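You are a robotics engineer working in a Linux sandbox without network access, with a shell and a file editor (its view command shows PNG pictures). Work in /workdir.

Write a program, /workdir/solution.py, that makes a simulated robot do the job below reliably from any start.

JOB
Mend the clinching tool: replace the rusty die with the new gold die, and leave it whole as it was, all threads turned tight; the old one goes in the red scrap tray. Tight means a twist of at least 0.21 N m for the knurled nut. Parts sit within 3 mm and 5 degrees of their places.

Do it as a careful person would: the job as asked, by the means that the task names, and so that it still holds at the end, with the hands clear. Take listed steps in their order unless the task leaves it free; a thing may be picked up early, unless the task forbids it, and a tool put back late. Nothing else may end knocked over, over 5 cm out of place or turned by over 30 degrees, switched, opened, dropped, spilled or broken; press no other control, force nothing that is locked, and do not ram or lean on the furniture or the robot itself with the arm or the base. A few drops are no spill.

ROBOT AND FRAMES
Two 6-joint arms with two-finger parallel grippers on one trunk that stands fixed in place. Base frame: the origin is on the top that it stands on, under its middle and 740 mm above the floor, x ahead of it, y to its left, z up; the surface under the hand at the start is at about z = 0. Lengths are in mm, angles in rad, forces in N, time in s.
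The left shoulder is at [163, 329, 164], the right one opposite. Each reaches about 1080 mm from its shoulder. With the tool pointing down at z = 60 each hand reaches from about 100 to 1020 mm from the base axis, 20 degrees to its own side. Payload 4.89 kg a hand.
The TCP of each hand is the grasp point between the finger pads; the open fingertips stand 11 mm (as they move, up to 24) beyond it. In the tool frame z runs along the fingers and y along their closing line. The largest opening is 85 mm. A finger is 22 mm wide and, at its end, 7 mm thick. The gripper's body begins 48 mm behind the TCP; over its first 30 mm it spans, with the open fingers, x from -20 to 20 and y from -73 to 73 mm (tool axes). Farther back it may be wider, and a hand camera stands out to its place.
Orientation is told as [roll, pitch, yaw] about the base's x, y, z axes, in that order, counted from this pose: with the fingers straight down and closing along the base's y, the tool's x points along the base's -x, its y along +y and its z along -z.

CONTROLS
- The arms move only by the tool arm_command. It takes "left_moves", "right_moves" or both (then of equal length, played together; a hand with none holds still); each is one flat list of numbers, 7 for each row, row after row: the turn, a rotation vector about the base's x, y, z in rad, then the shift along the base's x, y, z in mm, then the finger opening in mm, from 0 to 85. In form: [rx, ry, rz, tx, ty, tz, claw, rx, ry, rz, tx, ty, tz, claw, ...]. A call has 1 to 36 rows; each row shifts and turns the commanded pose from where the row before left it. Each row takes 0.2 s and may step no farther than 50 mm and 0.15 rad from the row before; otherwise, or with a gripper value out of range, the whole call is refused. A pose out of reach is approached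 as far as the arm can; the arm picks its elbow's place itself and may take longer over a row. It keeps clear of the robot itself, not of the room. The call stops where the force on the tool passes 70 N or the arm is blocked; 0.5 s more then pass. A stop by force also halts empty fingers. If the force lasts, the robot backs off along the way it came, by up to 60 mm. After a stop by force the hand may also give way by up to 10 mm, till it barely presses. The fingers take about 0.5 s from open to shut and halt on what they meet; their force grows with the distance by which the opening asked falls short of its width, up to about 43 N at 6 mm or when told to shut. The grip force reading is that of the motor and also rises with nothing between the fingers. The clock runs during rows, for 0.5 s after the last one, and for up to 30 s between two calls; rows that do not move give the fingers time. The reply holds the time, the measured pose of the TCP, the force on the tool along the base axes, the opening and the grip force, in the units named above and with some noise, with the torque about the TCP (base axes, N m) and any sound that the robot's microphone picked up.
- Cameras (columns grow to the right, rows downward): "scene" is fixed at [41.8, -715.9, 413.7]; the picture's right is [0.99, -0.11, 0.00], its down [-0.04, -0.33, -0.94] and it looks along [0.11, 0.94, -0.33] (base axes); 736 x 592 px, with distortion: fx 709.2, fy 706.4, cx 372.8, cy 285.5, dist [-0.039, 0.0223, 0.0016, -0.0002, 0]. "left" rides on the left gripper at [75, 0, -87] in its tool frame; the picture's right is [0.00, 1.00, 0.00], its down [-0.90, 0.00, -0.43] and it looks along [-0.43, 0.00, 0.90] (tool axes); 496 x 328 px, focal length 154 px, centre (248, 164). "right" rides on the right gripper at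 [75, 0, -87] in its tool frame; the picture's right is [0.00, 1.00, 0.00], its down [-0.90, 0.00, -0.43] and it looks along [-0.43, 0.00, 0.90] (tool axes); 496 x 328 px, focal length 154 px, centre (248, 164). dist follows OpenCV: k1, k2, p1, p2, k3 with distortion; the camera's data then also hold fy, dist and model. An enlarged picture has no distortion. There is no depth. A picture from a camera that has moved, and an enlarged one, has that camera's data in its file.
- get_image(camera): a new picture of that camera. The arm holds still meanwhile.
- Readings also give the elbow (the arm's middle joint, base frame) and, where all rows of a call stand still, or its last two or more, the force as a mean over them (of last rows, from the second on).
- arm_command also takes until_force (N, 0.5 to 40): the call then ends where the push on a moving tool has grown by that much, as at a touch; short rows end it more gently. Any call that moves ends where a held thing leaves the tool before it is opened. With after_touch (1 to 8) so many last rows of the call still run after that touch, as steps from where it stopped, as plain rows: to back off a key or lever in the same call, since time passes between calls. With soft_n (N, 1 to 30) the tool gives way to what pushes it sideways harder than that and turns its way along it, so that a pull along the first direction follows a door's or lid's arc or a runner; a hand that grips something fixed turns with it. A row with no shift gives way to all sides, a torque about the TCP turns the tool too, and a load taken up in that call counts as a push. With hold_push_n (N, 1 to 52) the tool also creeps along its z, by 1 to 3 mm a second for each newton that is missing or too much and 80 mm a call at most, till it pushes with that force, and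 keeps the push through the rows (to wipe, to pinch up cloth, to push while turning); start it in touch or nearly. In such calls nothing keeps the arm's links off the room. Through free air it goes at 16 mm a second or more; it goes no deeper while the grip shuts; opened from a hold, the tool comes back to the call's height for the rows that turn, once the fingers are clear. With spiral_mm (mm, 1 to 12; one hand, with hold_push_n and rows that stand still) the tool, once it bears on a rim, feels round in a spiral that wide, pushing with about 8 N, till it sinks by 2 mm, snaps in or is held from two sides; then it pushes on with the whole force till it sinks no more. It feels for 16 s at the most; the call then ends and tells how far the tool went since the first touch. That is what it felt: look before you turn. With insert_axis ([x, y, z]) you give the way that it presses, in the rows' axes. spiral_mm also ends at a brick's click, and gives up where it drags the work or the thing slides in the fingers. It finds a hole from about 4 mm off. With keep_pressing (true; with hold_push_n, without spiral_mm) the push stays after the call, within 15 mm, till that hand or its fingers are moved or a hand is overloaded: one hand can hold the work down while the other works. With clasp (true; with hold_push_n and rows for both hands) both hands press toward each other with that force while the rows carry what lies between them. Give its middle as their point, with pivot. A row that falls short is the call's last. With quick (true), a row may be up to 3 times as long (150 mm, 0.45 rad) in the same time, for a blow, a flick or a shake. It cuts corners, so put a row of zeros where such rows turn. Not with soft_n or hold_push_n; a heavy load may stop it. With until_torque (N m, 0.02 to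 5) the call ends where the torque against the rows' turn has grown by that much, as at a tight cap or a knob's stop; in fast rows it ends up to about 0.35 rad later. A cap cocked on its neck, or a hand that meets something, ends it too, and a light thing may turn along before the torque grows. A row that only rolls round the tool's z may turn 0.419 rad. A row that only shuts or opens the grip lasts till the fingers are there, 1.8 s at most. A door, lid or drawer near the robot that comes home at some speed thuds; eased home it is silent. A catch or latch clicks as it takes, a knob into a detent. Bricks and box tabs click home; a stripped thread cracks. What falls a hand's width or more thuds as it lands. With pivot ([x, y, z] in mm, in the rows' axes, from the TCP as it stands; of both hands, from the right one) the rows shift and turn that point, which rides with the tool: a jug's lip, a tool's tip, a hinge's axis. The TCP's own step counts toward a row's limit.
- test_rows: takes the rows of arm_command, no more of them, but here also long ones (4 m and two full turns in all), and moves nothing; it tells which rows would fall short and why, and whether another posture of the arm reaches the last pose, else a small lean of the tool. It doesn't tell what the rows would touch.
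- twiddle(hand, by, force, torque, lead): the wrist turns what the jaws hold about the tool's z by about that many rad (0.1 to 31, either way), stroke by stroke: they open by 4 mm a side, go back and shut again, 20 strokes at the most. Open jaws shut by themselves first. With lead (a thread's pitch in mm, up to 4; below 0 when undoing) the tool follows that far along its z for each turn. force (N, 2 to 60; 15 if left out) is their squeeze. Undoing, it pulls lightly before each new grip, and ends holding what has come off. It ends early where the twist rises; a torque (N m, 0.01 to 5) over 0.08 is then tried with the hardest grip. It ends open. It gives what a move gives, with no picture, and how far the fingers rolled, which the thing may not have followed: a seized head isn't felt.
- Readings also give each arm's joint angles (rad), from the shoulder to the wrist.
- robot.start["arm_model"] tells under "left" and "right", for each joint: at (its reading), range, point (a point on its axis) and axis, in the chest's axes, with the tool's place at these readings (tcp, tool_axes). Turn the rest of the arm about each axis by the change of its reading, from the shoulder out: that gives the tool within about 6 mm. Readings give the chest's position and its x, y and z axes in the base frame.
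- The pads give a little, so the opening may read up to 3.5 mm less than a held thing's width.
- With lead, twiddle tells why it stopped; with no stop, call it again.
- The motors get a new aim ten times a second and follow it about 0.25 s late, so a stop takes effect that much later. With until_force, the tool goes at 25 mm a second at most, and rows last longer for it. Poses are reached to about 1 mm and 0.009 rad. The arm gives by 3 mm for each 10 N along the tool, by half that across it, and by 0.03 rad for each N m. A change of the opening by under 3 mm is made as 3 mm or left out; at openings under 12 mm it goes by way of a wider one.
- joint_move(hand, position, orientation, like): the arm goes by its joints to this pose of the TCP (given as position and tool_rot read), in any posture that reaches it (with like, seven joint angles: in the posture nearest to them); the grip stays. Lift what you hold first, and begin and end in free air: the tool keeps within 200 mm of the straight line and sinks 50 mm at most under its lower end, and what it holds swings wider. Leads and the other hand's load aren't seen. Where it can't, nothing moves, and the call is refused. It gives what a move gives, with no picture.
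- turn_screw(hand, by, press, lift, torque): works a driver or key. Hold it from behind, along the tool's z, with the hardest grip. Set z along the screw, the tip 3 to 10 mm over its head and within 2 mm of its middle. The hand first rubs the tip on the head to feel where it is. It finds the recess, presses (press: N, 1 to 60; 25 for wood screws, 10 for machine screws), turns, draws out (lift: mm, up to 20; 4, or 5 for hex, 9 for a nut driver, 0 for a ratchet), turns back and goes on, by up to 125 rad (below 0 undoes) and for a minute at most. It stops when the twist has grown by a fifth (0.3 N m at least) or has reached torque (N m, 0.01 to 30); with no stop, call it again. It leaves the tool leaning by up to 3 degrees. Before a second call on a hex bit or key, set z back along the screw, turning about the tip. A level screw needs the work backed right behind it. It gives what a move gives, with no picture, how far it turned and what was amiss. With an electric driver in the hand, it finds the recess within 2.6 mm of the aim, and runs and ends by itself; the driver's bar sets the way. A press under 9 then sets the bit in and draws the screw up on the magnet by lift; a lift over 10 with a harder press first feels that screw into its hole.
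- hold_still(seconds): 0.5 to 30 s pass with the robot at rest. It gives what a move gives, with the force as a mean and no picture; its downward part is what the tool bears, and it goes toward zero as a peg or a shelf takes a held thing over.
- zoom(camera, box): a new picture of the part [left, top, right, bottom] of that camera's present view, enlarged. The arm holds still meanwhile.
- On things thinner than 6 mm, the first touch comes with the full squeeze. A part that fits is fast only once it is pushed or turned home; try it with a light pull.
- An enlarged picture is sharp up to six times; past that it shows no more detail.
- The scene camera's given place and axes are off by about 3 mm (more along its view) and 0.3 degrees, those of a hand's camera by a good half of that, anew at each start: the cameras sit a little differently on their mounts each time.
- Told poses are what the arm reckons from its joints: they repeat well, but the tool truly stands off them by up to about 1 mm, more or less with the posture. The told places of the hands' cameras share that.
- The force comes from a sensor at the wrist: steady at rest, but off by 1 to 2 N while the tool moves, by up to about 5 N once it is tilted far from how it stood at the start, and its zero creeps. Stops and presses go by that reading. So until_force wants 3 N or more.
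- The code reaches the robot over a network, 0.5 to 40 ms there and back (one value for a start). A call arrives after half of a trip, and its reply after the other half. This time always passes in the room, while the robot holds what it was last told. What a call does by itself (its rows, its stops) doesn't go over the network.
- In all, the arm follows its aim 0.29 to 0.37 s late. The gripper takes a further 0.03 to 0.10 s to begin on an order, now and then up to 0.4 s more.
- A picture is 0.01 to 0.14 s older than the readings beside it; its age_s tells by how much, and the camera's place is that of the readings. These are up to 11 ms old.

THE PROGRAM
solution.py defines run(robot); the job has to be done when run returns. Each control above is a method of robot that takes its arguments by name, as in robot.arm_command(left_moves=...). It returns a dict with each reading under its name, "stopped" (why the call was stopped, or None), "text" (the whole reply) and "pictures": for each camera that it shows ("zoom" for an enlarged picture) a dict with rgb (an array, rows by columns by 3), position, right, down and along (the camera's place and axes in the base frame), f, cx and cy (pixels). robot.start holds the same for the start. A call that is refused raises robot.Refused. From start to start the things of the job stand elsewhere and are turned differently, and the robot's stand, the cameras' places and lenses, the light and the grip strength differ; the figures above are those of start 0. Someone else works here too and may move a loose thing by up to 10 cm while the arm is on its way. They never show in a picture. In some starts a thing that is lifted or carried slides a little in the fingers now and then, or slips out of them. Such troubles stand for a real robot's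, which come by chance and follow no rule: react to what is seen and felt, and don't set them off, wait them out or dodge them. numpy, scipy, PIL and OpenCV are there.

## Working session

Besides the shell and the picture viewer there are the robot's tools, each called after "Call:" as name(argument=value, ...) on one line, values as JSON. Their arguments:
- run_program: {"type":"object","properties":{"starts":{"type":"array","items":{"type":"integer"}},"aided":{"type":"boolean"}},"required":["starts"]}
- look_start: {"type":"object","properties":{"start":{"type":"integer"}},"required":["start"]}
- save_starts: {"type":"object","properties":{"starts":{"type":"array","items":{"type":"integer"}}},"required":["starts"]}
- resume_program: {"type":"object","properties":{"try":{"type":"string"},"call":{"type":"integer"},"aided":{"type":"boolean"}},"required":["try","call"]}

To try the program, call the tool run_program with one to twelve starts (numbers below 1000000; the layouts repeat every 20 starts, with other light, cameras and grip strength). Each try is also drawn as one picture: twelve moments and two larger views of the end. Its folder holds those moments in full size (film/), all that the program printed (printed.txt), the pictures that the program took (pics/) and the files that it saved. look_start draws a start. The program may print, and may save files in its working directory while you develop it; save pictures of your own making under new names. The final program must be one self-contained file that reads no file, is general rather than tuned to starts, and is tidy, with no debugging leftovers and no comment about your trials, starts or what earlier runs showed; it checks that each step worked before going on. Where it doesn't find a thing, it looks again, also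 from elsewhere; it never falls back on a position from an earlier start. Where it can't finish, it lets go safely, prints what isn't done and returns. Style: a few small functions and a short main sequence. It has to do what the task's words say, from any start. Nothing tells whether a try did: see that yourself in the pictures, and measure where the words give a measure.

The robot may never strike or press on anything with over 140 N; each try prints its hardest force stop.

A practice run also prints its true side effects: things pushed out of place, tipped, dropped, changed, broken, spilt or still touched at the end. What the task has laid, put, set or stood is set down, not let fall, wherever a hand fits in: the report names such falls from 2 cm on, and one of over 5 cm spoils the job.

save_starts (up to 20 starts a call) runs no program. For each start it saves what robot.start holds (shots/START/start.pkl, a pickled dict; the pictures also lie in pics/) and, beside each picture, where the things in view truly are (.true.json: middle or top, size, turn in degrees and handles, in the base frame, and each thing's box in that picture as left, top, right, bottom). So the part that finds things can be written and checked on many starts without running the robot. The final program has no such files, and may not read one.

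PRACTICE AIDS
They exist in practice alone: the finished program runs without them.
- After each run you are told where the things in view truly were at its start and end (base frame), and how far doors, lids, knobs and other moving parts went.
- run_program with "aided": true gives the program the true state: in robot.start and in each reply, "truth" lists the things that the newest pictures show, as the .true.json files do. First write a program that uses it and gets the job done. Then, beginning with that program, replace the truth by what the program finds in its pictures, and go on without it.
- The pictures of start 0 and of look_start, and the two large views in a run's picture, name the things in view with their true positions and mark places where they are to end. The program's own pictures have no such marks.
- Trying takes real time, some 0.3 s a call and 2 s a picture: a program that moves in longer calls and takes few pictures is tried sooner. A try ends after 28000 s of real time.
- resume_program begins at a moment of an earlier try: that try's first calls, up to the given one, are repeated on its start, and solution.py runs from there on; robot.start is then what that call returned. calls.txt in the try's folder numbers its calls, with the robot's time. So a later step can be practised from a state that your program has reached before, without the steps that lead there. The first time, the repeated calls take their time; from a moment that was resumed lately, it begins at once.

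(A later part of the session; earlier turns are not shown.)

```bash
cd /workdir; sed -n 330,700p dev/main.py
```

```text
        self.read(reply, None if self.stop else goals[-1])
        return not self.stop

    def reaches(self, goal):
        """Tells whether the arm can come down on a goal."""
        rows = self.rows([raised(goal, 40), raised(goal, -8)], 400, 1.0)
        text = self.robot.test_rows(**{f"{self.side}_moves": sum(rows, [])})["text"]
        return all(int(row) < len(rows) - 1 for row in re.findall(r"\d+", text.split("(")[0]))

    def picture(self, point=None, radius=None):
        """The camera's whole view, or the part of it around a point."""
        half = middle = whole = np.array(self.camera["rgb"].shape[1::-1]) / 2
        if point is not None:
            local = apply(inv(self.pose), point) - self.camera_error
            depth = (local - self.camera["position"]) @ self.camera["along"]
            half = whole * np.clip(self.camera["f"] * radius / depth / whole[1], 0.17, 1)
            middle = np.clip(project(self.camera, local), half, 2 * whole - half)
        pic = self.robot.zoom(camera=self.side, box=np.r_[middle - half, middle + half].tolist())["pictures"]["zoom"]
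        pic = dict(pic, **{axis: np.array(pic[axis], float) for axis in ("right", "down", "along")})
        return dict(pic, position=pic["position"] + self.pose[:3, :3] @ self.camera_error)

    def balls(self, goal, opening):
        """Middles and radii of balls that fill the fingers, the gripper, its camera and the wrist."""
        finger = [(x, y, -TIP, 0) for x in (-11, 0, 11) for y in (0, 7)]
        finger += [(0, 8, 0, 11), (0, 18, 28, 15), (0, 50 - opening / 2, 60, 23)]
        balls = np.array([(x, side * (y + opening / 2), z, r) for x, y, z, r in finger for side in (-1, 1)]
                         + [(0, 0, 110, 48), (-78, 0, 92, 26), (0, 0, 180, 55), (0, 0, 242, 72)])
        pose = frame(*goal)
        middles = apply(pose, balls[:, :3])
        x, y, _ = middles[-1] - self.base
        swing = np.arctan2(y, x) - np.arcsin(133 / max(np.hypot(x, y), 133))
        left = np.array([-np.sin(swing), np.cos(swing), 0])
        inward = np.cross(pose[:3, 2], left)
        joint = middles[-1] + 100 * inward / norm(inward)
        return np.c_[np.vstack([middles, joint, joint - 127 * left]), np.r_[balls[:, 3], 80, 80]]


def raised(goal, by):
    return goal + [0, 0, by, 0, 0, 0]


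def at_height(goal, z):
    return raised(goal, z - goal[2])


def grip_on(part, lean):
    """The pose of a part in a hand that leans by so much from the part's axis."""
    aside = np.clip(11 * np.sin(lean), -4, 4) * (1 if abs(lean) < np.pi / 2 else -1.5)
    rise = (11 - abs(aside)) * abs(np.sin(lean))
    low = part.low if abs(lean) < 0.6 else max(2, part.top - 24)
    tips = low + rise if abs(lean) < np.pi / 2 else part.top - 1.5 - rise
    return inv(frame(z=tips, pitch=lean) @ frame(x=-aside, z=TIP))


def grips(part):
    """The ways to hold a part: from its top, from its side only to shift it as it lies, and from its foot."""
    yield from (grip_on(part, lean) for lean in (0, -0.3, 0.3, -0.5, -0.7, 0.7, -0.9, 0.9))
    for lean in (-part.rests[1], part.rests[1]) if part.round else ():
        yield inv(frame(z=part.waist, pitch=lean) @ frame(z=TIP - 8))
    yield from (grip_on(part, lean) for lean in (-2.35, 2.35, np.pi))


def goal_for(pose, grip, near=1.0):
    """The hand's goal that gives a gripped part this pose, with its yaw near the given one."""
    hand = pose @ inv(grip)
    roll, pitch, yaw = Rotation.from_matrix(hand[:3, :3]).as_euler("xyz")
    return np.r_[hand[:3, 3], roll, pitch, yaw + TURN * np.round((near - yaw) / TURN)]


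def swing_aside(hand):
    """Takes the left arm out of the way of the right one."""
    x, y, _ = hand.at[:3] - hand.base
    start = np.arctan2(y, x)
    arc = [np.r_[hand.base[:2] + 440 * np.array([np.cos(a), np.sin(a)]), 400, 0, 0, a - start]
           for a in np.linspace(start, np.radians(150), 7)]
    if not hand.move(at_height(hand.aim, 400), *arc):
        raise Failed("the left arm could not move aside")


# ---------------------------------------------------------------- the work

class Bench:
    """The things on the bench, and what the right hand does with them."""

    def __init__(self, robot):
        die = [Tube(10, 0, 8), Tube(14, 8, 26, 4.5, 1), Tube(4.7, 8, 23.3)]
        nut = [Tube(8, 0, 5.8, 4.4), Tube(13.8, 5.8, 17, 4.4, 0.9)]
        punch = [Tube(3, 0, 6), Tube(6, 6, 43.5), Tube(14, 43.5, 55.5, 0, 1)]
        posts = [solid for x in (-60, 60)
                 for solid in (Box(68, 68, 12, 22, 0.85 * x), Box(30, 34, 22, 44, x), Tube(4, 44, 72, x=x))]
        walls = [Box(140, 4, 0, 35, y=y) for y in (-53, 53)] + [Box(4, 110, 0, 35, x) for x in (-68, 68)]
        self.base = Thing("tool", "grey", (220, 100), [Box(220, 100, 0, 12), Tube(34, 12, 22, 10.5), *posts])
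        self.leaflet = Thing("leaflet", "grey", (40, 420), [Box(80, 450, 0, 297, 40)])
        self.wall = Thing("pegboard", "grey", (100, 1600), [Box(100, 1600, 0, 900, 50)])
        self.block = Thing("parts block", "wood", (200, 70), [Box(200, 70, 0, 26)])
        self.tray = Thing("scrap tray", "red", (140, 110), [Box(140, 110, 0, 4), *walls])
        self.punch = Thing("punch", "grey", (28, 28), punch, 43.5, (0, 1.36, np.pi))
        self.sleeve = Thing("sleeve", "red", (30, 30), [Tube(15, 0, 30, 9.6)], 8, (0, np.pi / 2))
        self.nuts = [Thing(f"{which} nut", "black grey", (28, 28), nut, 2.5) for which in ("first", "second")]
        self.bridge = Thing("bridge", "blue", (150, 36), [Box(150, 36, 0, 12), Tube(9, 12, 17, 7.1, 0.7)], 2)
        self.old_die = Thing("rusty die", "rust", (28, 28), die, 10.5)
        self.new_die = Thing("gold die", "gold", (28, 28), die, 10.5)
        self.homes = {part: Place(frame(x=x, z=z), self.base) for part, x, z in (
            (self.old_die, 0, 14), (self.bridge, 0, 44), (self.nuts[0], -60, 56), (self.nuts[1], 60, 56),
            (self.sleeve, 0, 56), (self.punch, 0, 42.5))}
        self.thread_starts = {nut: Place(self.homes[nut].local @ frame(z=8), self.base) for nut in self.nuts}
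        self.seat = self.homes[self.old_die]
        self.hole = Place(frame(x=-75, z=5), self.block)
        self.scrap = Place(frame(z=4), self.tray)
        self.things = [self.base, self.leaflet, self.block, self.tray, self.new_die, self.wall, *self.homes]
        self.hand = Hand(robot, "right")
        self.held = self.grip = self.planned_grip = self.table_tone = None
        self.table = np.zeros(GRID.shape[:2], bool)

    def others(self, part=None):
        return [thing for thing in self.things if thing not in (part, self.held) and thing.pose is not None]

    def settle(self, carrier, pose):
        """Notes the pose of a thing, and with it those of the parts on it."""
        carrier.pose = pose
        for part in self.things:
            if part.place and part.place.carrier is carrier:
                part.pose = part.place.pose

    # moving

    def room(self, points, skip=None):
        return np.min([thing.gap(points) for thing in self.others(skip)] + [1e3 + points[..., 2]], 0)

    def gaps(self, balls, skip=None):
        return np.minimum(balls[..., 2], self.room(balls[..., :3], skip)) - balls[..., 3]

    def lowest(self, goals):
        """For each goal, the least height at which the hand and its load stay clear of all things."""
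        goals = [at_height(goal, CEILING) for goal in goals]
        balls = np.array([self.hand.balls(goal, self.held.size[1] if self.held else self.hand.claw) for goal in goals])
        if self.held:
            load = np.vstack([self.held.points[::4], self.held.points[::4] * [1, 0, 1]])
            load = np.array([apply(frame(*goal) @ self.grip, load) for goal in goals])
            balls = np.hstack([balls, np.pad(load, ((0, 0), (0, 0), (0, 1)))])
        heights = np.full(len(goals), CEILING)
        for _ in range(40):
            room = np.maximum(self.gaps(balls).min(1) - CLEAR, 0)
            heights -= room
            balls[..., 2] -= room[:, None]
        return heights

    def course(self, *corners):
        """Goals along straight lines through the corners, each as low as is clear."""
        legs = [np.linspace(a, b, int(max(norm((b - a)[:2]) / 18, norm((b - a)[3:], 1) / 0.13)) + 2)[1:]
                for a, b in zip(corners, corners[1:])]
        path = np.vstack([corners[0], *legs])
        path[:, 2] = self.lowest(path)
        return path

    def travel(self, goal, claw=None, floor=0):
        """Goes to a goal, or as low over it as is clear. A load goes low, and rather round the tool than over it."""
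        self.hand.claw = self.hand.claw if claw is None else claw
        start, side = self.hand.aim, np.r_[85 * self.base.pose[:3, 1], 0, 0, 0] if self.held else 0
        bends = [end + way for end in (start, goal) if self.held and self.base.gap(np.r_[end[:2], 5]) < 0
                 for way in (side, -side) if self.hand.reaches(end + way)]
        path = min([self.course(start, goal)] + [self.course(start, bend, goal) for bend in bends],
                   key=lambda path: norm(np.maximum(path[:, 2], floor) - TIP))
        if path[1:, 2].max() >= CEILING:
            raise Failed("the way is not clear")
        heights = np.maximum(path[:, 2], floor)
        end = at_height(goal, max(goal[2], heights[-1]))
        if not self.held:
            heights = np.maximum(heights + 30, np.linspace(start[2], goal[2], len(path)))
        heights[[0, -1]] = np.maximum(heights[[0, -1]], [start[2], end[2]])
        count = np.arange(len(path))
        path[:, 2] = (heights - 20 * np.maximum(np.abs(count - count[:, None]) - 1, 0)).max(1)
        note("travel", len(bends), len(path), path[::3, :3].round().astype(int).tolist()) if self.held else 0  #D
        arrived = self.hand.move(*path, end, end, step=30)
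        self.check_grip()
        if not arrived:
            raise GiveUp("the hand met something on its way")

    def rise(self, **options):
        return self.hand.move(at_height(self.hand.aim, max(self.hand.aim[2], *self.lowest([self.hand.aim]))),
                              step=10, **options)

    def cramp(self, goal, opening, part):
        """How ill a goal suits the hand, for lack of room around a part; infinite where it does not fit."""
        balls = self.hand.balls(goal, opening)
        gaps, wanted = self.gaps(balls, part), np.minimum(balls[:, 3] + 3, 20)
        if (gaps < 1 - wanted / 2).any() or tilt(frame(*goal)) > 0.95:
            return np.inf
        return (np.maximum(wanted - gaps, 0) ** 2).sum() + 10 * abs(goal[5] - np.pi / 2) + 200 * abs(goal[3])

    def choose(self, goals, cramps):
        """The number of the roomiest goal in reach, or None."""
        return next((k for k in np.argsort(cramps) if cramps[k] < np.inf and self.hand.reaches(goals[k])), None)

    def stance(self, part, pose, grip):
        """The best turn of a part about its own axis for the hand to hold it at a pose, or None."""
        spins = [frame(yaw=yaw) for yaw in np.arange(0, TURN, np.pi / 6 if part.round else np.pi)]
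        goals = [goal_for(pose @ spin, grip) for spin in spins]
        k = self.choose(goals, [self.cramp(goal, part.size[1] + 12, part) for goal in goals])
        return None if k is None else spins[k]

    # looking

    def colours(self, pic):
        """The name of the colour of each pixel."""
        tone = tones(pic)
        if self.table_tone is None:
            self.table_tone = np.median(tone[:len(tone) // 2], (0, 1))
        tone -= self.table_tone
        nearest = norm(tone[:, :, None, :2] - np.array(list(TONES.values())), axis=-1).argmin(-1)
        dark = tone[..., 2] < -1
        patches = cv2.connectedComponents(dark.astype(np.uint8))[1]
        fingers = dark & np.isin(patches, patches[-1])
        return np.select([fingers, dark], ["finger", "black"], np.array(list(TONES))[nearest])

    def overlook(self, view):
        self.travel(np.r_[view, 0, 0, 0], None if self.held else 85)
        pic = self.hand.picture()
        self.table |= sample(self.colours(pic) == "table", project(pic, GRID)) > 0.5
        return pic

    def views(self, thing):
        """Wide pictures for finding a thing again: from over its last place, then from farther up."""
        x, y = thing.pose[:2, 3]
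        for view in [(min(x + 40, 420), y, 240), *VIEWS]:
            if self.hand.reaches(np.r_[view, 0, 0, 0]):
                yield self.overlook(view)

    def spot(self, thing, pics):
        """Finds one of the large things in wide pictures. Tells whether it did."""
        found = []
        for pic in pics:
            names = self.colours(pic)
            own = np.isin(names, ["grey", "black", "blue", "red"] if thing is self.base else thing.colours)
            votes = np.where(own, 1, np.where(names == "finger", 0, -1))
            if thing is self.leaflet:
                pose, rating = match_box(sample(votes, project(pic, GRID)), *thing.size, np.arange(-0.8, 0.8, 0.03), True)
                pose = pose @ frame(x=-30, pitch=np.arctan2(135, 265))
            else:
                pose, rating = match_box(sample(votes, project(pic, GRID + 18 * Z)), *thing.size, np.arange(0, np.pi, 0.05))
            found.append((pose, rating, pic))
        pose, rating, pic = best_of(found)
        log("spot", thing, pose, rating)  #D
        if rating > 0.5:
            if thing in (self.block, self.tray):
                pose, _ = best_of([fit([pic], thing.shape, pose @ frame(yaw=yaw), [20 * X, 20 * Y], [0.07 * Z])
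                                   for yaw in (0, np.pi / 2)])
                log("spot fit", thing, pose, _, pic)  #D
            if thing is self.block and apply(inv(pose), self.base.pose[:3, 3])[0] > 0:
                pose = pose @ frame(yaw=np.pi)      # its hole is at the end towards the tool
            self.settle(thing, pose)
        return rating > 0.5

    def unexplained(self, part, pic):
        """The colours of the pixels, with all that shows another known thing than this part counted as table."""
        names = self.colours(pic)
        left = names.copy()
        for thing in self.others(part):
            left[silhouette(pic, thing, thing.pose, 2) & (names != "finger")] = "table"
            if thing in (self.base, self.block, self.tray, self.bridge):
                odd = np.isin(names, list(set(part.colours) - set(thing.colours))) & silhouette(pic, thing, thing.pose, -2)
                left[odd] = names[odd]
        return left

    def blobs(self, part, pic):
        """Places amid the table where something of a part's size lies that is no known thing, likeliest first."""
        names, pixels = self.unexplained(part, pic), project(pic, GRID + 12 * Z)
        own, bare = (sample(np.isin(names, colours), pixels) for colours in (part.colours, "table"))
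        patches = cv2.connectedComponents(np.pad(bare < 0.5, 1, constant_values=True).astype(np.uint8))[1][1:-1, 1:-1]
        areas = np.bincount(patches.ravel()) * CELL ** 2
        found = [(GRID[patches == k].mean(0), own[patches == k].mean() - abs(np.log(areas[k] / np.prod(part.size))))
                 for k in range(2, len(areas)) if 200 < areas[k] < 5 * np.prod(part.size)]
        note("blobs", part.name, [(*p[:2].astype(int).tolist(), round(float(r), 1)) for p, r in found])  #D
        return [place for place, _ in sorted(found, key=lambda pair: -pair[1])]

    def survey(self):
        """Finds the things from above."""
        pics = [self.overlook(VIEWS[0])]
        for view in VIEWS[1:]:
            pics.append(self.overlook(view))
            if all(thing.pose is not None or self.spot(thing, pics) for thing in self.things[:4]):
                self.note_tool(self.base.pose)
                self.wall.pose = frame(x=GRID[self.table.sum(1) > 20, 0, 0].max() - 10)
                for place in (place for pic in pics for place in self.blobs(self.new_die, pic)):
                    self.new_die.pose = frame(*place)
                    self.new_die.place = Place(self.new_die.pose)
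                    return
        raise Failed("the " + next(thing.name for thing in self.things if thing.pose is None) + " was not found")

    def note_tool(self, pose):
        for part, home in self.homes.items():
            part.place = home
        self.settle(self.base, pose)

    def measure_tool(self):
        """Measures the tool from two opposite sides, which also shows how far off the camera sits."""
        whole = [Box(150, 36, 44, 56), Tube(15, 56, 86), Tube(14, 86, 98, 0, 1)]
        whole += [Tube(13.8, 61.8, 73, 4.4, 0.9, x) for x in (-60, 60)]
        seen = []
        for yaw in (0, np.pi):
            self.travel(np.r_[self.base.pose[:2, 3], 145, 0, 0, yaw])
            pic = self.hand.picture(apply(self.base.pose, 60 * Z), 66)
            pose, rating = fit([pic], whole, self.base.pose, [14 * X, 14 * Y], [0.1 * Z])
            pose, rating = fit([pic], whole, pose, [5 * X, 3 * Y, 8 * Z], [0.03 * Z])
            log("tool", self.base, pose, rating, pic, whole)  #D
            if rating < GOOD_FIT:
                raise Failed("the tool was not recognised")
            seen.append((pose, self.hand.pose))
        middle = np.mean([pose[:3, 3] for pose, _ in seen], 0) * [1, 1, 0]
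        self.hand.camera_error = np.mean([(middle - pose[:3, 3]) @ hand[:3, :3] for pose, hand in seen], 0)
        self.note_tool(frame(*middle, yaw=np.angle(sum(np.exp(1j * heading(pose)) for pose, _ in seen))))
        note("camera", self.hand.camera_error)  #D

    def measure(self, part, pose, reach, rise=0):
        """Measures a part below the hand, within so far of a pose across and in height."""
        pic = self.hand.picture(apply(pose, part.middle), part.radius + reach)
        turns = [] if part.round and abs(pose[2, 2]) > 0.99 else [0.012 * reach * Z]
        found, rating = fit([pic], part.shape, pose, [reach * X, reach * Y] + [rise * Z] * (rise > 0), turns, part.middle)
        log("measure", part, found, rating, pic, ref=pose)  #D
        if rating < GOOD_FIT:
            part.place = None
            raise Failed(f"the {part.name} is not where it should be")
        part.pose = found

    def measure_grip(self):
        """Looks how the part lies in the fingers now."""
        part, pose, (x, y, z) = self.held, self.hand.pose @ self.grip, self.hand.pose[:3, :3].T
        pic = self.hand.picture(apply(pose, part.middle), part.radius + 8)
        kept, kept_rating = fit([pic], part.shape, pose, [0.8 * x, 0.8 * y])
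        slid, rating = fit([pic], part.shape, pose, [7 * x, y, 7 * z], [0.3 * y], apply(inv(self.grip), (6 - TIP) * Z))
        log("kept", part, kept, kept_rating, pic, ref=pose, hand=self.hand.pose)  #D
        log("slid", part, slid, rating, ref=pose, hand=self.hand.pose)  #D
        self.grip = inv(self.hand.pose) @ (slid if rating > kept_rating + 0.04 else kept)

    def confirm(self, carrier):
        """Measures the block by its hole, or the tray, below the hand; finds it anew where it has moved."""
        shape = [Tube(7.25, 25.9, 26, x=-75)] if carrier is self.block else carrier.shape
        pic = self.hand.picture(*((apply(carrier.pose, [-75, 0, 26]), 28) if carrier is self.block else ()))
        pose, rating = fit([pic], shape, carrier.pose, [12 * X, 12 * Y])
        log("confirm", carrier, pose, rating, pic, shape, ref=carrier.pose)  #D
        if rating < (0.5 if carrier is self.block else 0.2):
            any(self.spot(carrier, [pic]) for pic in self.views(carrier))
            raise Failed(f"the {carrier.name} is not where it was")
        self.settle(carrier, pose)

    def suspects(self, part):
        """Places at which to look closely for a lost part, likeliest first."""
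        last = apply(part.pose, part.middle) * [1, 1, 0]
        for pic in self.views(part):
            for carrier in (self.block, self.tray):
                if carrier.gap(last) < 20:
                    self.spot(carrier, [pic])
            yield from self.blobs(part, pic)[:4]
            yield last
        spots = [apply(self.base.pose, [x, y, 0]) for x in (0, -80, 80) for y in (-35, 35)]
        spots += [apply(thing.pose, x * X) for thing, x in ((self.tray, -35), (self.tray, 35), (self.block, -70), (self.block, 0))]
        yield from sorted(spots, key=lambda spot: norm(spot - last))

    def find(self, part):
        """Finds a part that is not where it was, however it lies."""
        for _ in range(2):
            tried = []
            for spot in self.suspects(part):
                if all(norm(spot - other) > 25 for other in tried):
                    tried.append(spot)
                    if self.examine(part, spot):
                        return
        raise GiveUp(f"the {part.name} was not found")

    def look_round(self, spot, radius):
        """Close pictures of a spot from two sides."""
```

```bash
cd /workdir; sed -n 700,1100p dev/main.py; cat dev/build.py; cat dev/x_drop.py; cat dev/lg.sh
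```

```text
        """Close pictures of a spot from two sides."""
        pics, self.hand.claw = [], 85
        for aside in ([0, 0, 110], [70, 0, 110], [50, 80, 110], [50, -80, 110]):
            for yaw in np.pi / 2 + np.array([0, -3, 1.5, -1.5, 0.8, -2.3, 2.3, -0.8]):
                goal = np.r_[apply(frame(*spot, yaw=yaw), aside), 0, 0, yaw]
                eye = apply(frame(*goal), self.hand.camera["position"])
                if len(pics) < 2 and all(norm((eye - pic["position"])[:2]) > 90 for pic in pics):
                    goal[2] = max(goal[2], *self.lowest([goal]))
                    if goal[2] < 190 and self.hand.reaches(goal):
                        self.travel(goal)
                        pics.append(self.hand.picture(spot + 20 * Z, radius))
        return pics

    def examine(self, part, spot):
        """Looks for a part near a spot, at level rest or else askew. Tells whether it is there."""
        pics = self.look_round(spot, part.radius + 50)
        masks = [~np.isin(self.unexplained(part, pic), ["table", "finger"]) * np.float32(1) for pic in pics]
        own = [np.maximum(self.colours(pic) == part.colours[0], mask) for pic, mask in zip(pics, masks)]
        near = [thing for thing in self.others(part) if thing.gap(spot) < 200]
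        places = [place for place in self.sockets(part) if norm((place.pose[:3, 3] - spot)[:2]) < 60]
        askew = np.arange(0.4, 3, 0.4) if part.round else np.add.outer([0, np.pi], [0.15, 0.3, 0.45]).ravel()
        pose, rating = None, 0.45
        dump(self, part, spot, pics)  #D
        for tilts, heights, rise in ((part.rests, [0], 2), (askew, [7, 20], 7)) if len(pics) == 2 else ():
            starts = [place.pose @ frame(z=z) for place in places for z in heights]
            for start in starts + likely_poses(pics, masks, part, spot, near, tilts):
                turns = 0.3 * start[:3, :2 if part.round else 3].T
                found, edges = fit(pics, part.shape, start, [4 * X, 4 * Y, rise * Z], turns, part.middle)
                if np.mean([share(mask, silhouette(pic, part, found)) for pic, mask in zip(pics, own)]) > 0.33:
                    bonus = np.mean([standing_out(pic, mask, part, found) for pic, mask in zip(pics, masks)])
                    pose, rating = best_of([(pose, rating), (found, edges + 0.25 * bonus)])
            if pose is not None and rating > 0.52 and np.abs(tilt(pose) - part.rests).min() < 0.06:
                break
        note("examined", part.name, spot) if pose is None else log("examine", part, pose, rating, pics[-1])  #D
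        if pose is not None:
            self.note_pose(part, pose, places)
        return pose is not None

    def sockets(self, part):
        """The places into which a part fits."""
        places = [self.thread_starts.get(part), self.homes.get(part, self.seat), self.hole if part is self.punch else None]
        return [place for place in places if place]

    def note_pose(self, part, pose, places):
        """Takes a measured pose as one of the places, as level rest on the table, or as it is."""
        for place in places:
            if norm((pose - place.pose)[:3, 3]) < 2.5 and tilt(pose) < 0.08:
                part.pose, part.place = place.pose, place
                return
        if part.round:
            pose = frame(*pose[:3, 3], pitch=tilt(pose), yaw=np.arctan2(pose[1, 2], pose[0, 2]))
        for pitch in part.rests:
            rest = part.resting(*apply(pose, part.middle)[:2], pitch, heading(pose @ frame(pitch=-tilt(pose))))
            if abs(tilt(pose) - pitch) < 0.1 and abs(apply(rest, part.middle) - apply(pose, part.middle))[2] < 2.5:
                pose = rest
        in_tray = (np.abs(apply(inv(self.tray.pose) @ pose, part.middle)) < [66, 51, 30]).all()
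        part.pose = pose
        part.place = self.scrap if in_tray and part is self.old_die else Place(pose)

    # handling

    def free_place(self, part, grip, pitch=0.0):
        """The nearest place to the tool on the bare table where a part can be laid and taken up again, more upright."""
        room = cv2.distanceTransform(self.table.astype(np.uint8), cv2.DIST_L2, 3) * CELL + 15
        room = np.minimum(room, self.room(GRID + 5 * Z, part))
        span = np.ones((1, int((part.size[0] - part.size[1]) / CELL) + 1))
        spots = GRID[(cv2.erode(room, span) > 62) & (norm(GRID, axis=-1) > 210)]
        onward = [grip_on(part, lean) for lean in ((0,) if pitch == 0 else (-0.7, 0.7) if pitch < 2 else (-2.35, 2.35))]
        for x, y, _ in spots[np.argsort(norm(spots - self.base.pose[:3, 3], axis=1))][::60][:50]:
            for yaw in (np.pi / 2, -np.pi / 2, 0, np.pi) if 0 < pitch < 2 else (np.pi / 2,):
                pose = part.resting(x, y, pitch, yaw)
                if all(any(self.stance(part, pose, way) is not None for way in ways) for ways in ([grip], onward)):
                    return Place(pose)
        return None

    def next_place(self, part, grip, place):
        """Where a part held so can go: to its place or, held too askew for that, to a rest on the way."""
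        if tilt(grip) > 1:
            return self.free_place(part, grip, part.rests[1] if tilt(grip) < 2.7 else np.pi)
        if place is None or tilt(grip) > 0.6 and place is not self.scrap:
            if part is not self.punch:
                return self.free_place(part, grip)
            place = self.hole
        return place if self.stance(part, place.pose, grip) is not None else None

    def drag_clear(self, part):
        """Draws a loose part that the fingers cannot get round into the open: the bridge by its boss, others by touch."""
        loose, part.place = part.place.carrier is None, None
        opening = 30 if part is self.bridge else 0
        top = np.r_[apply(part.pose, part.waist * Z)[:2], apply(part.pose, part.points)[:, 2].max()]
        ways = np.array([frame(yaw=yaw)[:3, 0] for yaw in np.arange(0, TURN, 0.4)])
        ahead = top * (X + Y) + 40 * ways + 5 * Z
        way = ways[np.argmax(np.minimum(self.room(ahead, part), 60) - 0.2 * norm(ahead - VIEWS[0] * (X + Y), axis=1))]
        shift = np.r_[32 * way - 1.5 * Z, 0, 0, 0]
        goals = [goal_for(frame(*top - 3 * way, pitch=lean, yaw=yaw), frame(z=-TIP))
                 for lean in (0, -0.4, 0.4) for yaw in np.arange(0, TURN, np.pi / 6)]
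        k = self.choose(goals, [sum(self.cramp(end, opening, part) for end in (raised(goal, -5), goal + shift))
                                + 500 * abs(goal[4]) for goal in goals])
        note("drag", part.name, loose, way, k is not None and goals[k])  #D
        if loose and k is not None:
            self.travel(goals[k], opening)
            if not self.hand.move(raised(goals[k], -12), step=3, until_force=4):
                self.hand.move(claw=0)
                self.hand.move(self.hand.aim + shift, step=2, until_force=25)
                self.hand.move(claw=opening)
            self.hand.move(raised(self.hand.aim, 30), step=10)

    def pick(self, part, place):
        """Grips a part so that the hand can take it on towards a place, and lifts it clear."""
        for grip in grips(part):
            spin = self.stance(part, part.pose, grip)
            if spin is not None and self.next_place(part, grip, place):
                break
        else:
            self.drag_clear(part)
            raise Failed(f"the {part.name} or its place is out of reach")
        self.travel(goal_for(part.pose @ spin, grip), part.size[1] + 14)
        note("pick", part.name, "lean", tilt(grip), "at", self.hand.aim)  #D
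        self.measure(part, part.pose, 2 if part.place.carrier is self.base else 10)
        goal = goal_for(part.pose @ spin, grip, self.hand.aim[5])
        self.hand.move(at_height(goal, self.hand.aim[2]))
        self.hand.move(goal, step=5, until_force=8)
        if self.hand.at[2] > goal[2] + 6:
            self.rise()
            self.drag_clear(part)
            raise Failed(f"the fingers did not get round the {part.name}")
        self.hand.move(claw=0)
        state("gripped", self.hand, goal)  #D
        self.held, self.grip, self.planned_grip, part.place = part, grip.copy(), grip, None
        self.grip[[0, 2], 3] += apply(inv(self.hand.pose), goal[:3])[[0, 2]]
        if abs(self.hand.width - part.size[1]) > 3:
            self.release()
            raise Failed(f"the fingers did not get the {part.name}")
        for _ in range(2):
            lifted = self.rise(until_force=25)
            state("lifted", self.hand)  #D
            self.check_grip()
            if lifted:
                return
        self.release()
        if part in self.nuts and norm((part.pose - self.homes[part].pose)[:2, 3]) < 3:
            part.place = self.homes[part]
        raise Failed(f"the {part.name} is stuck")

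    def check_grip(self):
        part = self.held
        if part and (abs(self.hand.width - part.size[1]) > 4 or "left the tool" in str(self.hand.stop)):
            if self.hand.width > 5:
                self.hand.move(at_height(self.hand.aim, TIP), step=5, until_force=4)
            self.release()
            raise Failed(f"the {part.name} slipped")

    def release(self):
        part, self.held = self.held, None
        part.pose = self.hand.pose @ self.grip
        self.hand.move(claw=part.size[1] + 12)
        self.rise()

    def lower(self, goal, feel):
        """Lowers the held part till it bears, feeling for the way in if asked. Tells how high it has stayed."""
        self.hand.move(at_height(goal, self.hand.aim[2] - CLEAR / 2))
        self.check_grip()
        self.hand.move(raised(goal, -5), step=4, until_force=5)
        state("lowered", self.hand, goal)  #D
        self.check_grip()
        if feel and self.hand.at[2] > goal[2] + 1.5:
            self.hand.move(hold_push_n=10, spiral_mm=3, insert_axis=[0, 0, -1])
            self.hand.aim = self.hand.at
            state("felt", self.hand, goal)  #D
            self.check_grip()
        return self.hand.at[2] - goal[2]

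    def put(self, place):
        """Sets the held part down in a place, lets go and sees that it stands there."""
        part, spin = self.held, place and self.stance(self.held, place.pose, self.planned_grip)
        if spin is None:
            raise Failed(f"there is no place in reach for the {part.name}")
        loose, socket = place.carrier in (self.block, self.tray), place.carrier in (self.block, self.base)
        goal = goal_for(place.pose @ spin, self.planned_grip)
        self.travel(goal, floor=(goal[2] - place.pose[2, 3] + place.carrier.top + CLEAR) if loose else 0)
        if loose:
            self.confirm(place.carrier)
        self.measure_grip()
        if self.lower(goal_for(place.pose @ spin, self.grip, self.hand.aim[5]), socket) > (2.5 if socket else 9):
            self.table &= norm(GRID - place.pose[:3, 3], axis=-1) > 20
            self.rise(until_force=25)
            self.check_grip()
            if place.carrier is self.base:      # lay it aside, for a new grip
                self.put(self.next_place(part, self.planned_grip, None))
            raise Failed(f"the {part.name} did not go into its place")
        self.release()
        self.measure(part, place.pose, 2 if place.carrier is self.base else 8)
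        part.place = place if tilt(place.pose) < 0.1 else None

    def bring(self, part, place=None):
        """Takes a part to a place, or to a free one on the table, and tries anew where a step fails."""
        trouble = f"the {part.name} could not be turned up"
        for _ in range(16):
            try:
                if not self.held and part.place is None:
                    self.find(part)
                if place and part.place is place:
                    return
                if part in self.nuts and part.place is self.homes[part]:
                    self.unscrew(part)
                if not self.held:
                    self.pick(part, place)
                self.put(self.next_place(part, self.planned_grip, place))
                if place is None and part.place:
                    return
            except Failed as failure:
                trouble = str(failure)
                note("TROUBLE", trouble)  #D
        raise GiveUp(trouble)

    # threads

    def over_nut(self, nut):
        """Brings the open fingers round a nut on its stud."""
        goal = raised(goal_for(self.homes[nut].pose, grip_on(nut, 0)), 3)
        goal[5] = np.pi / 2
        self.travel(goal, 42)
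        if not self.hand.move(goal, step=5, until_force=8):
            self.rise()
            raise Failed(f"the fingers did not get round the {nut.name}")
        return goal

    def stroke(self, goal, by, **options):
        """Grips a nut anew and turns it by so much, following its thread. Tells whether it got through."""
        start = np.r_[goal[:5], self.hand.middle_yaw - by / 2]
        self.hand.move(claw=38)
        self.hand.move(start, turn=0.41)
        if norm(self.hand.at[:3] - start[:3]) > 0.8 or abs(self.hand.at[5] - start[5]) > 0.1:
            self.hand.move(start, turn=0.41)
        self.hand.move(claw=0)
        if abs(self.hand.width - 28) > 3:
            self.leave_nut()
            raise Failed("the nut is not between the fingers")
        return self.hand.move(start + [0, 0, PITCH * by / TURN - 0.5 * (by < 0), 0, 0, by], turn=0.41, **options)

    def leave_nut(self):
        self.hand.move(claw=42)
        self.hand.move(raised(self.hand.aim, 32), step=10)

    def unscrew(self, nut):
        """Undoes a nut till it follows a light pull, and leaves it on its stud."""
        goal = self.over_nut(nut)
        for k in range(12):
            self.stroke(goal, 5.6)
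            state("undone", self.hand)  #D
            turned = self.hand.aim
            if self.hand.move(raised(turned, 5), step=1, until_force=7):
                self.hand.move(turned, step=2, until_force=5)
                self.leave_nut()
                nut.place = self.thread_starts[nut]
                nut.pose = nut.place.pose
                return
        self.leave_nut()
        raise Failed(f"the {nut.name} does not come off")

    def tighten(self, nut):
        """Runs a nut down its stud, turns it on in small steps till it is tight, and sees that it is seated."""
        goal = self.over_nut(nut)
        for _ in range(12):
            if self.stroke(goal, -5.6, until_torque=0.12):
                state("done up", self.hand)  #D
                continue
            state("seated", self.hand)  #D
            self.stroke(goal, -0.05)
            twists = []
            while len(twists) < 25 and sum(twists[-2:]) < 2 * TIGHT:
                self.hand.move(self.hand.aim - [0, 0, 0, 0, 0, 0.04])
                twists.append(self.hand.twist)
            note("twists", twists)  #D
            if sum(twists[-2:]) >= 2 * TIGHT:
                self.leave_nut()
                self.measure(nut, self.homes[nut].pose, 0.5, 9)
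                nut.place = self.homes[nut]
                if nut.pose[2, 3] > nut.place.pose[2, 3] + 2:
                    raise Failed(f"the {nut.name} binds before it is seated")
                return
        self.leave_nut()
        raise Failed(f"the {nut.name} does not get tight")

    def fasten(self, nut):
        for tries_left in (2, 1, 0):
            self.bring(nut, self.thread_starts[nut])
            try:
                return self.tighten(nut)
            except Failed:
                if not tries_left:
                    raise

    def withdraw(self):
        """Sets down what the hand still holds and takes the hand clear."""
        if self.held:
            self.hand.move(at_height(self.hand.aim, TIP), step=5, until_force=4)
            self.release()
        self.hand.move(claw=max(self.hand.claw, 42))
        self.hand.move(at_height(self.hand.aim, max(self.hand.aim[2], 260)))


def run(robot):
    bench = Bench(robot)
    first, second = bench.nuts
    steps = [("move the left arm aside", swing_aside, Hand(robot, "left")),
             ("find the things", bench.survey),
             ("measure the tool", bench.measure_tool),
             ("take out the punch", bench.bring, bench.punch, bench.hole),
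             ("take off the sleeve", bench.bring, bench.sleeve),
             ("take off the first nut", bench.bring, first),
             ("take off the second nut", bench.bring, second),
             ("take off the bridge", bench.bring, bench.bridge),
             ("scrap the rusty die", bench.bring, bench.old_die, bench.scrap),
             ("seat the gold die", bench.bring, bench.new_die, bench.seat),
             ("put on the bridge", bench.bring, bench.bridge, bench.homes[bench.bridge]),
             ("tighten the first nut", bench.fasten, first),
             ("tighten the second nut", bench.fasten, second),
             ("put on the sleeve", bench.bring, bench.sleeve, bench.homes[bench.sleeve]),
             ("put in the punch", bench.bring, bench.punch, bench.homes[bench.punch])]
    try:
        while steps:
            _, step, *arguments = steps[0]
            note("=====", _)  #D
            step(*arguments)
            steps.pop(0)
        print("The tool is mended.")
    except (Failed, GiveUp, robot.Refused) as trouble:
        print(f"Stopped: {trouble}. Not done: " + ", ".join(step[0] for step in steps))
    bench.withdraw()
import sys,re
s=open('/workdir/dev/main.py').read()
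if sys.argv[1]=='dev': s+=open('/workdir/dev/debug.py').read()+''.join(open('/workdir/dev/'+f).read() for f in sys.argv[2:])
else: s=''.join(l for l in s.splitlines(True) if not l.rstrip().endswith('#D'))
compile(s,'solution.py','exec'); open('/workdir/solution.py','w').write(s)

# dev only: opens the fingers at a random row of some carries, to exercise the recovery
_P = 0.3
_B = []
_init = Bench.__init__
def _i(self, robot):
    _init(self, robot); _B.append(self)
    _B.append(np.random.default_rng(int(np.asarray(robot.start['pictures']['right']['rgb']).sum()) % 100000 + _SEED))
Bench.__init__ = _i
_S = dict(due=None, count={}, step=0)
_rise, _travel, _put = Bench.rise, Bench.travel, Bench.put
def _pp(self, place):
    key = (self.held.name, self.old_die.place is self.scrap)
    if _S['count'].get(key, 0) < 1 and _B[1].random() < _P:
        _S['count'][key] = 1; _S['due'] = _B[1].random()
    _S['count'].setdefault(key, 1)
    try: _put(self, place)
    finally: _S['due'] = None
Bench.put = _pp
_rows = Hand.rows
_move = Hand.move
def _mv(self, *goals, **kw):
    if _S['due'] is None or len(goals) < 3 or not _B[0].held: return _move(self, *goals, **kw)
    rows = self.rows(goals, kw.get('step', 40), 0.14)
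    k = int(_S['due'] * min(len(rows) - 1, 16)); _S['due'] = None
    rows = rows[:k + 3]
    for r in rows[k:]: r[6] = _B[0].held.size[1] + 8
    self.robot.arm_command(right_moves=sum(rows, []))
    self.read(self.robot.arm_command(right_moves=[0] * 7), None)
    note('DROP', _B[0].held.name, 'row', k, 'at', self.at[:3])
    self.stop = 'the held thing left the tool'
    return False
Hand.move = _mv
_SEED = 1
#!/bin/bash
# lg.sh RUN START N : the troubled part of a log
f=$(ls -d /workdir/runs/$(printf %03d $1)_start$2)/log.txt
grep -E "DROP|TROUBLE|drag|examine|blobs|pick .* lean ([1-3]|0\.[6-9])|!|felt|Trace|Error" $f | grep -v "torque grew" | sed -E 's/ +/ /g; s/\[ /[/g; s/array//g; s/right hand out of reach, approached as far as the arm can/OOR/; s/the commanded pose is now the measured one//' | cut -c1-${4:-170} | head -${3:-30}
```

```bash
cd /workdir; python3 dev/build.py dev; cat dev/debug.py | head -80
```

```text
# ================= development wrapper =================
import pickle as _pk, traceback as _tb
from PIL import Image as _Im
np.set_printoptions(precision=2, suppress=True, linewidth=200)
class _Spy:
    def __init__(s, robot):
        s._r = robot; s.start = robot.start; s.Refused = robot.Refused; s.last = robot.start; s.t = 0; s.n = 0; s.truth = []; s.stop = None; s.seen = {}
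    def __getattr__(s, k):
        f = getattr(s._r, k)
        def g(**kw):
            r = f(**kw); s.n += 1
            if k != 'test_rows':
                s.last = r; s.t = r.get('t', s.t)
            if k == 'arm_command':
                s.stop = r['stopped']
                ex = [l for l in r['text'].split('\n') if l and not l.startswith(('stops so far', 'hardest press', 'left_', 'right_', 'chest', 't:', 'left joints', 'right joints', 'truth', 'head pan')) and 'as much as was asked' not in l]
                if ex: note('  !', [e[:170] for e in ex])
            if r.get('truth'): s.truth = r['truth']
            return r
        return g
SPY = None
_LOG = open('log.txt', 'w')
def note(*a):
    print(f'[{SPY.t:.0f}s #{SPY.n}]', *[round(x, 2) if isinstance(x, float) else str(x).replace('np.float64','') for x in a], file=_LOG, flush=True)
_NAMES = {'tool': 'guide bridge', 'bridge': 'guide bridge', 'sleeve': 'red spring sleeve', 'first nut': 'knurled nut', 'second nut': 'knurled nut', 'scrap tray': 'red scrap tray'}
def log(tag, thing, pose, rating, pic=None, shape=None, ref=None, hand=None):
    c = [t for t in SPY.truth if t['name'] == _NAMES.get(thing.name, thing.name) and 'centre' in t]
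    c = sorted(c, key=lambda t: norm(np.array(t['centre'][:2]) - pose[:2, 3]))[:1]
    tr = [(t['centre'][:2], t['foot_top_z'][0], t['yaw'], t['tilt']) for t in c]
    d = ''
    if ref is not None:
        R = np.eye(3) if hand is None else hand[:3, :3]
        d = f'd {(pose[:3, 3] - ref[:3, 3]) @ R} rot {Rotation.from_matrix(pose[:3, :3] @ ref[:3, :3].T).as_rotvec() @ R}'
    note(tag, thing.name, pose[:3, 3].round(1), f'yaw {np.degrees(heading(pose)):.1f}', f'tilt {np.degrees(tilt(pose)):.0f}' if tilt(pose) > .02 else '', f'r {rating:.2f}', d, *tr)
    if pic is not None:
        im = np.ascontiguousarray(pic['rgb']).copy()
        pts, _ = outline(shape or thing.shape, apply(inv(pose), pic['position']))
        for u, v in project(pic, apply(pose, pts)): cv2.circle(im, (int((u - .5) * 16), int((v - .5) * 16)), 14, (0, 255, 0), -1, cv2.LINE_AA, 4)
        cv2.putText(im, f'{SPY.n} {tag} {thing.name} {rating:.2f}', (4, 18), 0, .6, (255, 255, 0), 2)
        _Im.fromarray(im).save(f'o{SPY.n:04d}.jpg', quality=85)
        _pk.dump(dict(pic={k: v for k, v in pic.items() if isinstance(k, str)}, pose=pose, ref=ref, hand=hand, name=thing.name, tag=tag, truth=tr), open(f'o{SPY.n:04d}.pkl', 'wb'))
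def state(tag, hand, goal=None):
    note(tag, 'at', hand.at[:3].round(1), f'yaw {hand.at[5]:.2f}', '' if goal is None else f'off {(hand.at - goal)[:3].round(1)}', 'w', hand.width, 'F', hand.force, 'T', hand.twist, 'STOP' if SPY.stop else '')
_run = run
def run(robot):
    global SPY
    SPY = _Spy(robot)
    try:
        _run(SPY)
    except Exception:
        note(_tb.format_exc()); print(_tb.format_exc()[-400:])
    note('END')
def dump(bench, part, spot, pics):
    _pk.dump(dict(name=part.name, spot=spot, pics=[{k: v for k, v in p.items() if isinstance(k, str)} for p in pics], poses={t.name: t.pose for t in bench.things}, truth=SPY.truth, tone=bench.table_tone), open(f'e{SPY.n:04d}.pkl', 'wb'))
```

Call:
run_program(starts=[61,62,63,64,65,66], aided=true)

```text
start 61: the program ran to its end; ended at 628 s after 424 calls; force stops 0; side effects: none; picture: runs/021_start61/film.png
truly, at the start (base frame, mm): gold die middle [391.0, 78.0, 13.0], turned -149.0 degrees; guide bridge middle [280.0, 50.0, 53.0], turned -90.0 degrees; red spring sleeve middle [280.0, 50.0, 71.0], turned -90.0 degrees; punch middle [280.0, 50.0, 70.0], turned -90.0 degrees; knurled nut middle [280.0, 110.0, 65.0], turned -90.0 degrees; knurled nut middle [280.0, -10.0, 65.0], turned -90.0 degrees; rusty die middle [280.0, 50.0, 27.0], turned -90.0 degrees; red scrap tray top [332.0, -213.0, 4.0], turned -122.0 degrees; leaflet middle [589.0, -23.0, 133.0], turned -80.0 degrees; red scrap tray middle [332.0, -213.0, 18.0], turned -122.0 degrees; parts block middle [360.0, 430.0, 13.0], turned -90.0 degrees
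truly, at the end (base frame, mm): gold die middle [280.0, 50.0, 27.0], turned -150.0 degrees; guide bridge middle [280.0, 51.0, 53.0], turned -90.0 degrees; red spring sleeve middle [280.0, 51.0, 71.0], turned -91.0 degrees; punch middle [280.0, 51.0, 70.0], turned -89.0 degrees; knurled nut middle [280.0, 110.0, 64.0], turned -25.0 degrees; knurled nut middle [280.0, -10.0, 64.0], turned -26.0 degrees; rusty die middle [332.0, -213.0, 17.0], turned -64.0 degrees; red scrap tray top [332.0, -213.0, 4.0], turned -122.0 degrees; leaflet middle [589.0, -23.0, 133.0], turned -80.0 degrees; red scrap tray middle [332.0, -213.0, 18.0], turned -122.0 degrees
The tool is mended.

start 62: the program ran to its end; ended at 755 s after 473 calls; force stops 0; side effects: none; picture: runs/021_start62/film.png
truly, at the start (base frame, mm): guide bridge middle [280.0, 50.0, 53.0], turned -90.0 degrees; red spring sleeve middle [280.0, 50.0, 71.0], turned -90.0 degrees; punch middle [280.0, 50.0, 70.0], turned -90.0 degrees; knurled nut middle [280.0, 110.0, 65.0], turned -90.0 degrees; knurled nut middle [280.0, -10.0, 65.0], turned -90.0 degrees; rusty die middle [280.0, 50.0, 27.0], turned -90.0 degrees; red scrap tray top [418.0, -339.0, 4.0], turned -53.0 degrees; leaflet middle [483.0, 50.0, 133.0], turned -87.0 degrees; red scrap tray middle [418.0, -339.0, 18.0], turned -53.0 degrees; parts block middle [360.0, 430.0, 13.0], turned -90.0 degrees
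truly, at the end (base frame, mm): gold die middle [280.0, 50.0, 27.0], turned -126.0 degrees; guide bridge middle [281.0, 51.0, 53.0], turned -90.0 degrees; red spring sleeve middle [281.0, 50.0, 71.0], turned -91.0 degrees; punch middle [281.0, 51.0, 70.0], turned -100.0 degrees; knurled nut middle [280.0, 110.0, 64.0], turned 92.0 degrees; knurled nut middle [280.0, -10.0, 64.0], turned -32.0 degrees; rusty die middle [418.0, -339.0, 17.0], turned -113.0 degrees; red scrap tray top [418.0, -339.0, 4.0], turned -53.0 degrees; leaflet middle [483.0, 50.0, 133.0], turned -87.0 degrees
The tool is mended.

start 63: the simulator could not run this start; take another

start 64: the program ran to its end; ended at 614 s after 457 calls; force stops 0; side effects: none; picture: runs/021_start64/film.png
truly, at the start (base frame, mm): gold die middle [198.0, 280.0, 13.0], turned 21.0 degrees; guide bridge middle [280.0, 0.0, 53.0], turned -90.0 degrees; red spring sleeve middle [280.0, 0.0, 71.0], turned -90.0 degrees; punch middle [280.0, 0.0, 70.0], turned -90.0 degrees; knurled nut middle [280.0, 60.0, 65.0], turned -90.0 degrees; knurled nut middle [280.0, -60.0, 65.0], turned -90.0 degrees; red scrap tray top [285.0, -351.0, 4.0], turned -91.0 degrees; leaflet middle [575.0, -41.0, 133.0], turned -101.0 degrees; red scrap tray middle [285.0, -351.0, 18.0], turned -91.0 degrees; parts block middle [360.0, 380.0, 13.0], turned -90.0 degrees
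truly, at the end (base frame, mm): guide bridge middle [280.0, 0.0, 53.0], turned -90.0 degrees; red spring sleeve middle [280.0, 0.0, 71.0], turned -90.0 degrees; punch middle [280.0, 0.0, 70.0], turned -90.0 degrees; knurled nut middle [280.0, 60.0, 64.0], turned 1.0 degrees; knurled nut middle [280.0, -60.0, 64.0], turned -28.0 degrees; rusty die middle [286.0, -350.0, 17.0], turned -60.0 degrees; red scrap tray top [285.0, -351.0, 4.0], turned -91.0 degrees; leaflet middle [575.0, -41.0, 133.0], turned -101.0 degrees; red scrap tray middle [285.0, -351.0, 18.0], turned -91.0 degrees
The tool is mended.

start 65: the program ran to its end; ended at 604 s after 443 calls; force stops 0; side effects: none; picture: runs/021_start65/film.png
truly, at the start (base frame, mm): gold die middle [365.0, 273.0, 13.0], turned -151.0 degrees; guide bridge middle [280.0, 150.0, 53.0], turned -90.0 degrees; red spring sleeve middle [280.0, 150.0, 71.0], turned -90.0 degrees; punch middle [280.0, 150.0, 70.0], turned -90.0 degrees; knurled nut middle [280.0, 210.0, 65.0], turned -90.0 degrees; knurled nut middle [280.0, 90.0, 65.0], turned -90.0 degrees; leaflet middle [518.0, 129.0, 133.0], turned -89.0 degrees; parts block middle [360.0, 530.0, 13.0], turned -90.0 degrees
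truly, at the end (base frame, mm): gold die middle [280.0, 150.0, 27.0], turned -91.0 degrees; guide bridge middle [280.0, 150.0, 53.0], turned -90.0 degrees; red spring sleeve middle [280.0, 150.0, 71.0], turned -90.0 degrees; punch middle [280.0, 150.0, 70.0], turned -90.0 degrees; knurled nut middle [280.0, 210.0, 64.0], turned -26.0 degrees; knurled nut middle [280.0, 90.0, 64.0], turned -35.0 degrees; rusty die middle [271.0, -239.0, 17.0], turned -147.0 degrees; red scrap tray top [270.0, -239.0, 4.0], turned -82.0 degrees; leaflet middle [518.0, 129.0, 133.0], turned -89.0 degrees
The tool is mended.

start 66: the program ran to its end; ended at 604 s after 440 calls; force stops 0; side effects: none; picture: runs/021_start66/film.png
truly, at the start (base frame, mm): gold die middle [421.0, 174.0, 13.0], turned -71.0 degrees; guide bridge middle [280.0, 150.0, 53.0], turned -90.0 degrees; red spring sleeve middle [280.0, 150.0, 71.0], turned -90.0 degrees; punch middle [280.0, 150.0, 70.0], turned -90.0 degrees; knurled nut middle [280.0, 210.0, 65.0], turned -90.0 degrees; knurled nut middle [280.0, 90.0, 65.0], turned -90.0 degrees; leaflet middle [570.0, 28.0, 133.0], turned -87.0 degrees; parts block middle [360.0, 530.0, 13.0], turned -90.0 degrees; red scrap tray middle [297.0, -169.0, 18.0], turned -103.0 degrees
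truly, at the end (base frame, mm): gold die middle [280.0, 150.0, 27.0], turned -11.0 degrees; guide bridge middle [280.0, 150.0, 53.0], turned -90.0 degrees; red spring sleeve middle [279.0, 149.0, 71.0], turned -90.0 degrees; punch middle [280.0, 150.0, 70.0], turned -90.0 degrees; knurled nut middle [280.0, 210.0, 64.0], turned -24.0 degrees; knurled nut middle [280.0, 90.0, 64.0], turned -27.0 degrees; rusty die middle [297.0, -170.0, 17.0], turned -42.0 degrees; red scrap tray top [297.0, -169.0, 4.0], turned -103.0 degrees; leaflet middle [570.0, 28.0, 133.0], turned -87.0 degrees; red scrap tray middle [297.0, -169.0, 18.0], turned -103.0 degrees
The tool is mended.
```

```bash
cd /workdir; for s in 61 62 64 65 66; do echo "== $s"; bash dev/lg.sh 21 $s 12 150; done; grep -h travel runs/021_start61/log.txt | cut -c1-220 | head -14
```

```text
== 61
[21s #6] blobs gold die [(396, 79, 0.5)]
[394s #272] ! ['the right tool went since the first touch: [0.1, 0.2, -0.5]', 'stopped in row 1 (right hand): it sank and bears again, or is held from
[394s #272] felt at [280.1 -9.8 88.6] yaw 1.57 off [0.8 -0.2 -1.9] w 27.6 F [-0.1 -0.4 0. ] T 0.03 STOP
[505s #342] ! ['the right tool went since the first touch: [0.0, 0.1, -0.3]', 'stopped in row 1 (right hand): it sank and bears again, or is held from
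[505s #342] felt at [280. 110.5 88.6] yaw 1.57 off [0.1 -0.6 -1.3] w 28.1 F [0.3 -0.9 0.7] T 0.02 STOP
== 62
[20s #6] blobs gold die [(177, 103, 0.5)]
[360s #238] TROUBLE the bridge is not where it should be
[364s #241] blobs bridge [(129, -64, 0.9)]
[374s #247] examine bridge [129.6 -63.5 -0.3] yaw -91.9 tilt 3 r 0.86 ([129.0, -63.0], 0.0, -92.0, 0)
[536s #337] ! ['stopped in row 7 (right hand): the held thing left the tool; ']
[538s #339] TROUBLE the second nut slipped
[542s #342] blobs second nut [(180, 151, 0.6), (303, 37, 0.0)]
[552s #348] examine second nut [181.1 151.1 0.9] yaw -0.0 r 0.79 ([181.0, 151.0], 0.0, -2.0, 0)
[570s #361] ! ['stopped in row 11 (right hand): the held thing left the tool; ']
[572s #363] TROUBLE the second nut slipped
[576s #366] blobs second nut [(171, 121, 0.6)]
[587s #372] examine second nut [172.4 121.4 1.2] yaw 0.0 r 0.79 ([172.0, 122.0], 0.0, 139.0, 0)
== 64
[20s #6] blobs gold die [(199, 283, 0.3)]
[464s #348] TROUBLE the second nut slipped
[468s #351] blobs second nut [(269, -18, -0.4), (382, 78, 0.5), (658, -488, -0.3)]
[478s #357] examine second nut [381.9 78.6 1.4] yaw -0.0 r 0.80 ([383.0, 79.0], 0.0, -16.0, 0)
== 65
[17s #5] blobs gold die [(372, 277, 0.5)]
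== 66
[16s #5] blobs gold die [(421, 173, 0.5)]
[46s #22] travel 2 19 [[280, 50, 165], [293, 101, 152], [307, 153, 135], [320, 205, 105], [334, 256, 105], [347, 308, 105], [361, 360, 105]]
[70s #44] travel 2 8 [[280, 50, 105], [328, 30, 100], [377, 10, 52]]
[171s #106] travel 2 15 [[279, -10, 110], [228, -10, 108], [191, 6, 52], [181, 53, 38], [172, 101, 38]]
[277s #169] travel 2 17 [[279, 110, 111], [330, 110, 108], [367, 93, 65], [375, 42, 69], [383, -8, 69], [390, -58, 49]]
[297s #190] travel 2 17 [[280, 50, 109], [229, 50, 109], [192, 33, 54], [184, -16, 37], [176, -66, 37], [168, -115, 37]]
[318s #209] travel 2 21 [[280, 50, 81], [331, 50, 81], [362, 32, 81], [356, -20, 81], [349, -72, 81], [342, -124, 82], [336, -176, 82]]
[341s #229] travel 2 8 [[390, 78, 46], [343, 66, 68], [295, 54, 68]]
[359s #248] travel 2 17 [[165, -132, 38], [173, -82, 38], [181, -32, 38], [189, 18, 55], [211, 51, 78], [262, 50, 110]]
[380s #267] travel 2 15 [[165, 132, 39], [175, 85, 39], [185, 38, 39], [194, -9, 68], [245, -10, 110]]
[491s #337] travel 2 17 [[393, -75, 38], [385, -24, 68], [378, 26, 68], [370, 76, 38], [348, 110, 92], [297, 110, 110]]
[592s #396] travel 2 9 [[392, 4, 44], [364, 50, 72], [313, 50, 104]]
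[612s #415] travel 2 23 [[359, 355, 105], [360, 301, 105], [361, 247, 79], [362, 193, 79], [363, 139, 79], [364, 86, 79], [347, 50, 125], [296, 50, 165]]
```

```bash
cd /workdir; python3 dev/build.py dev x_drop.py
```

```text
(no output)
```

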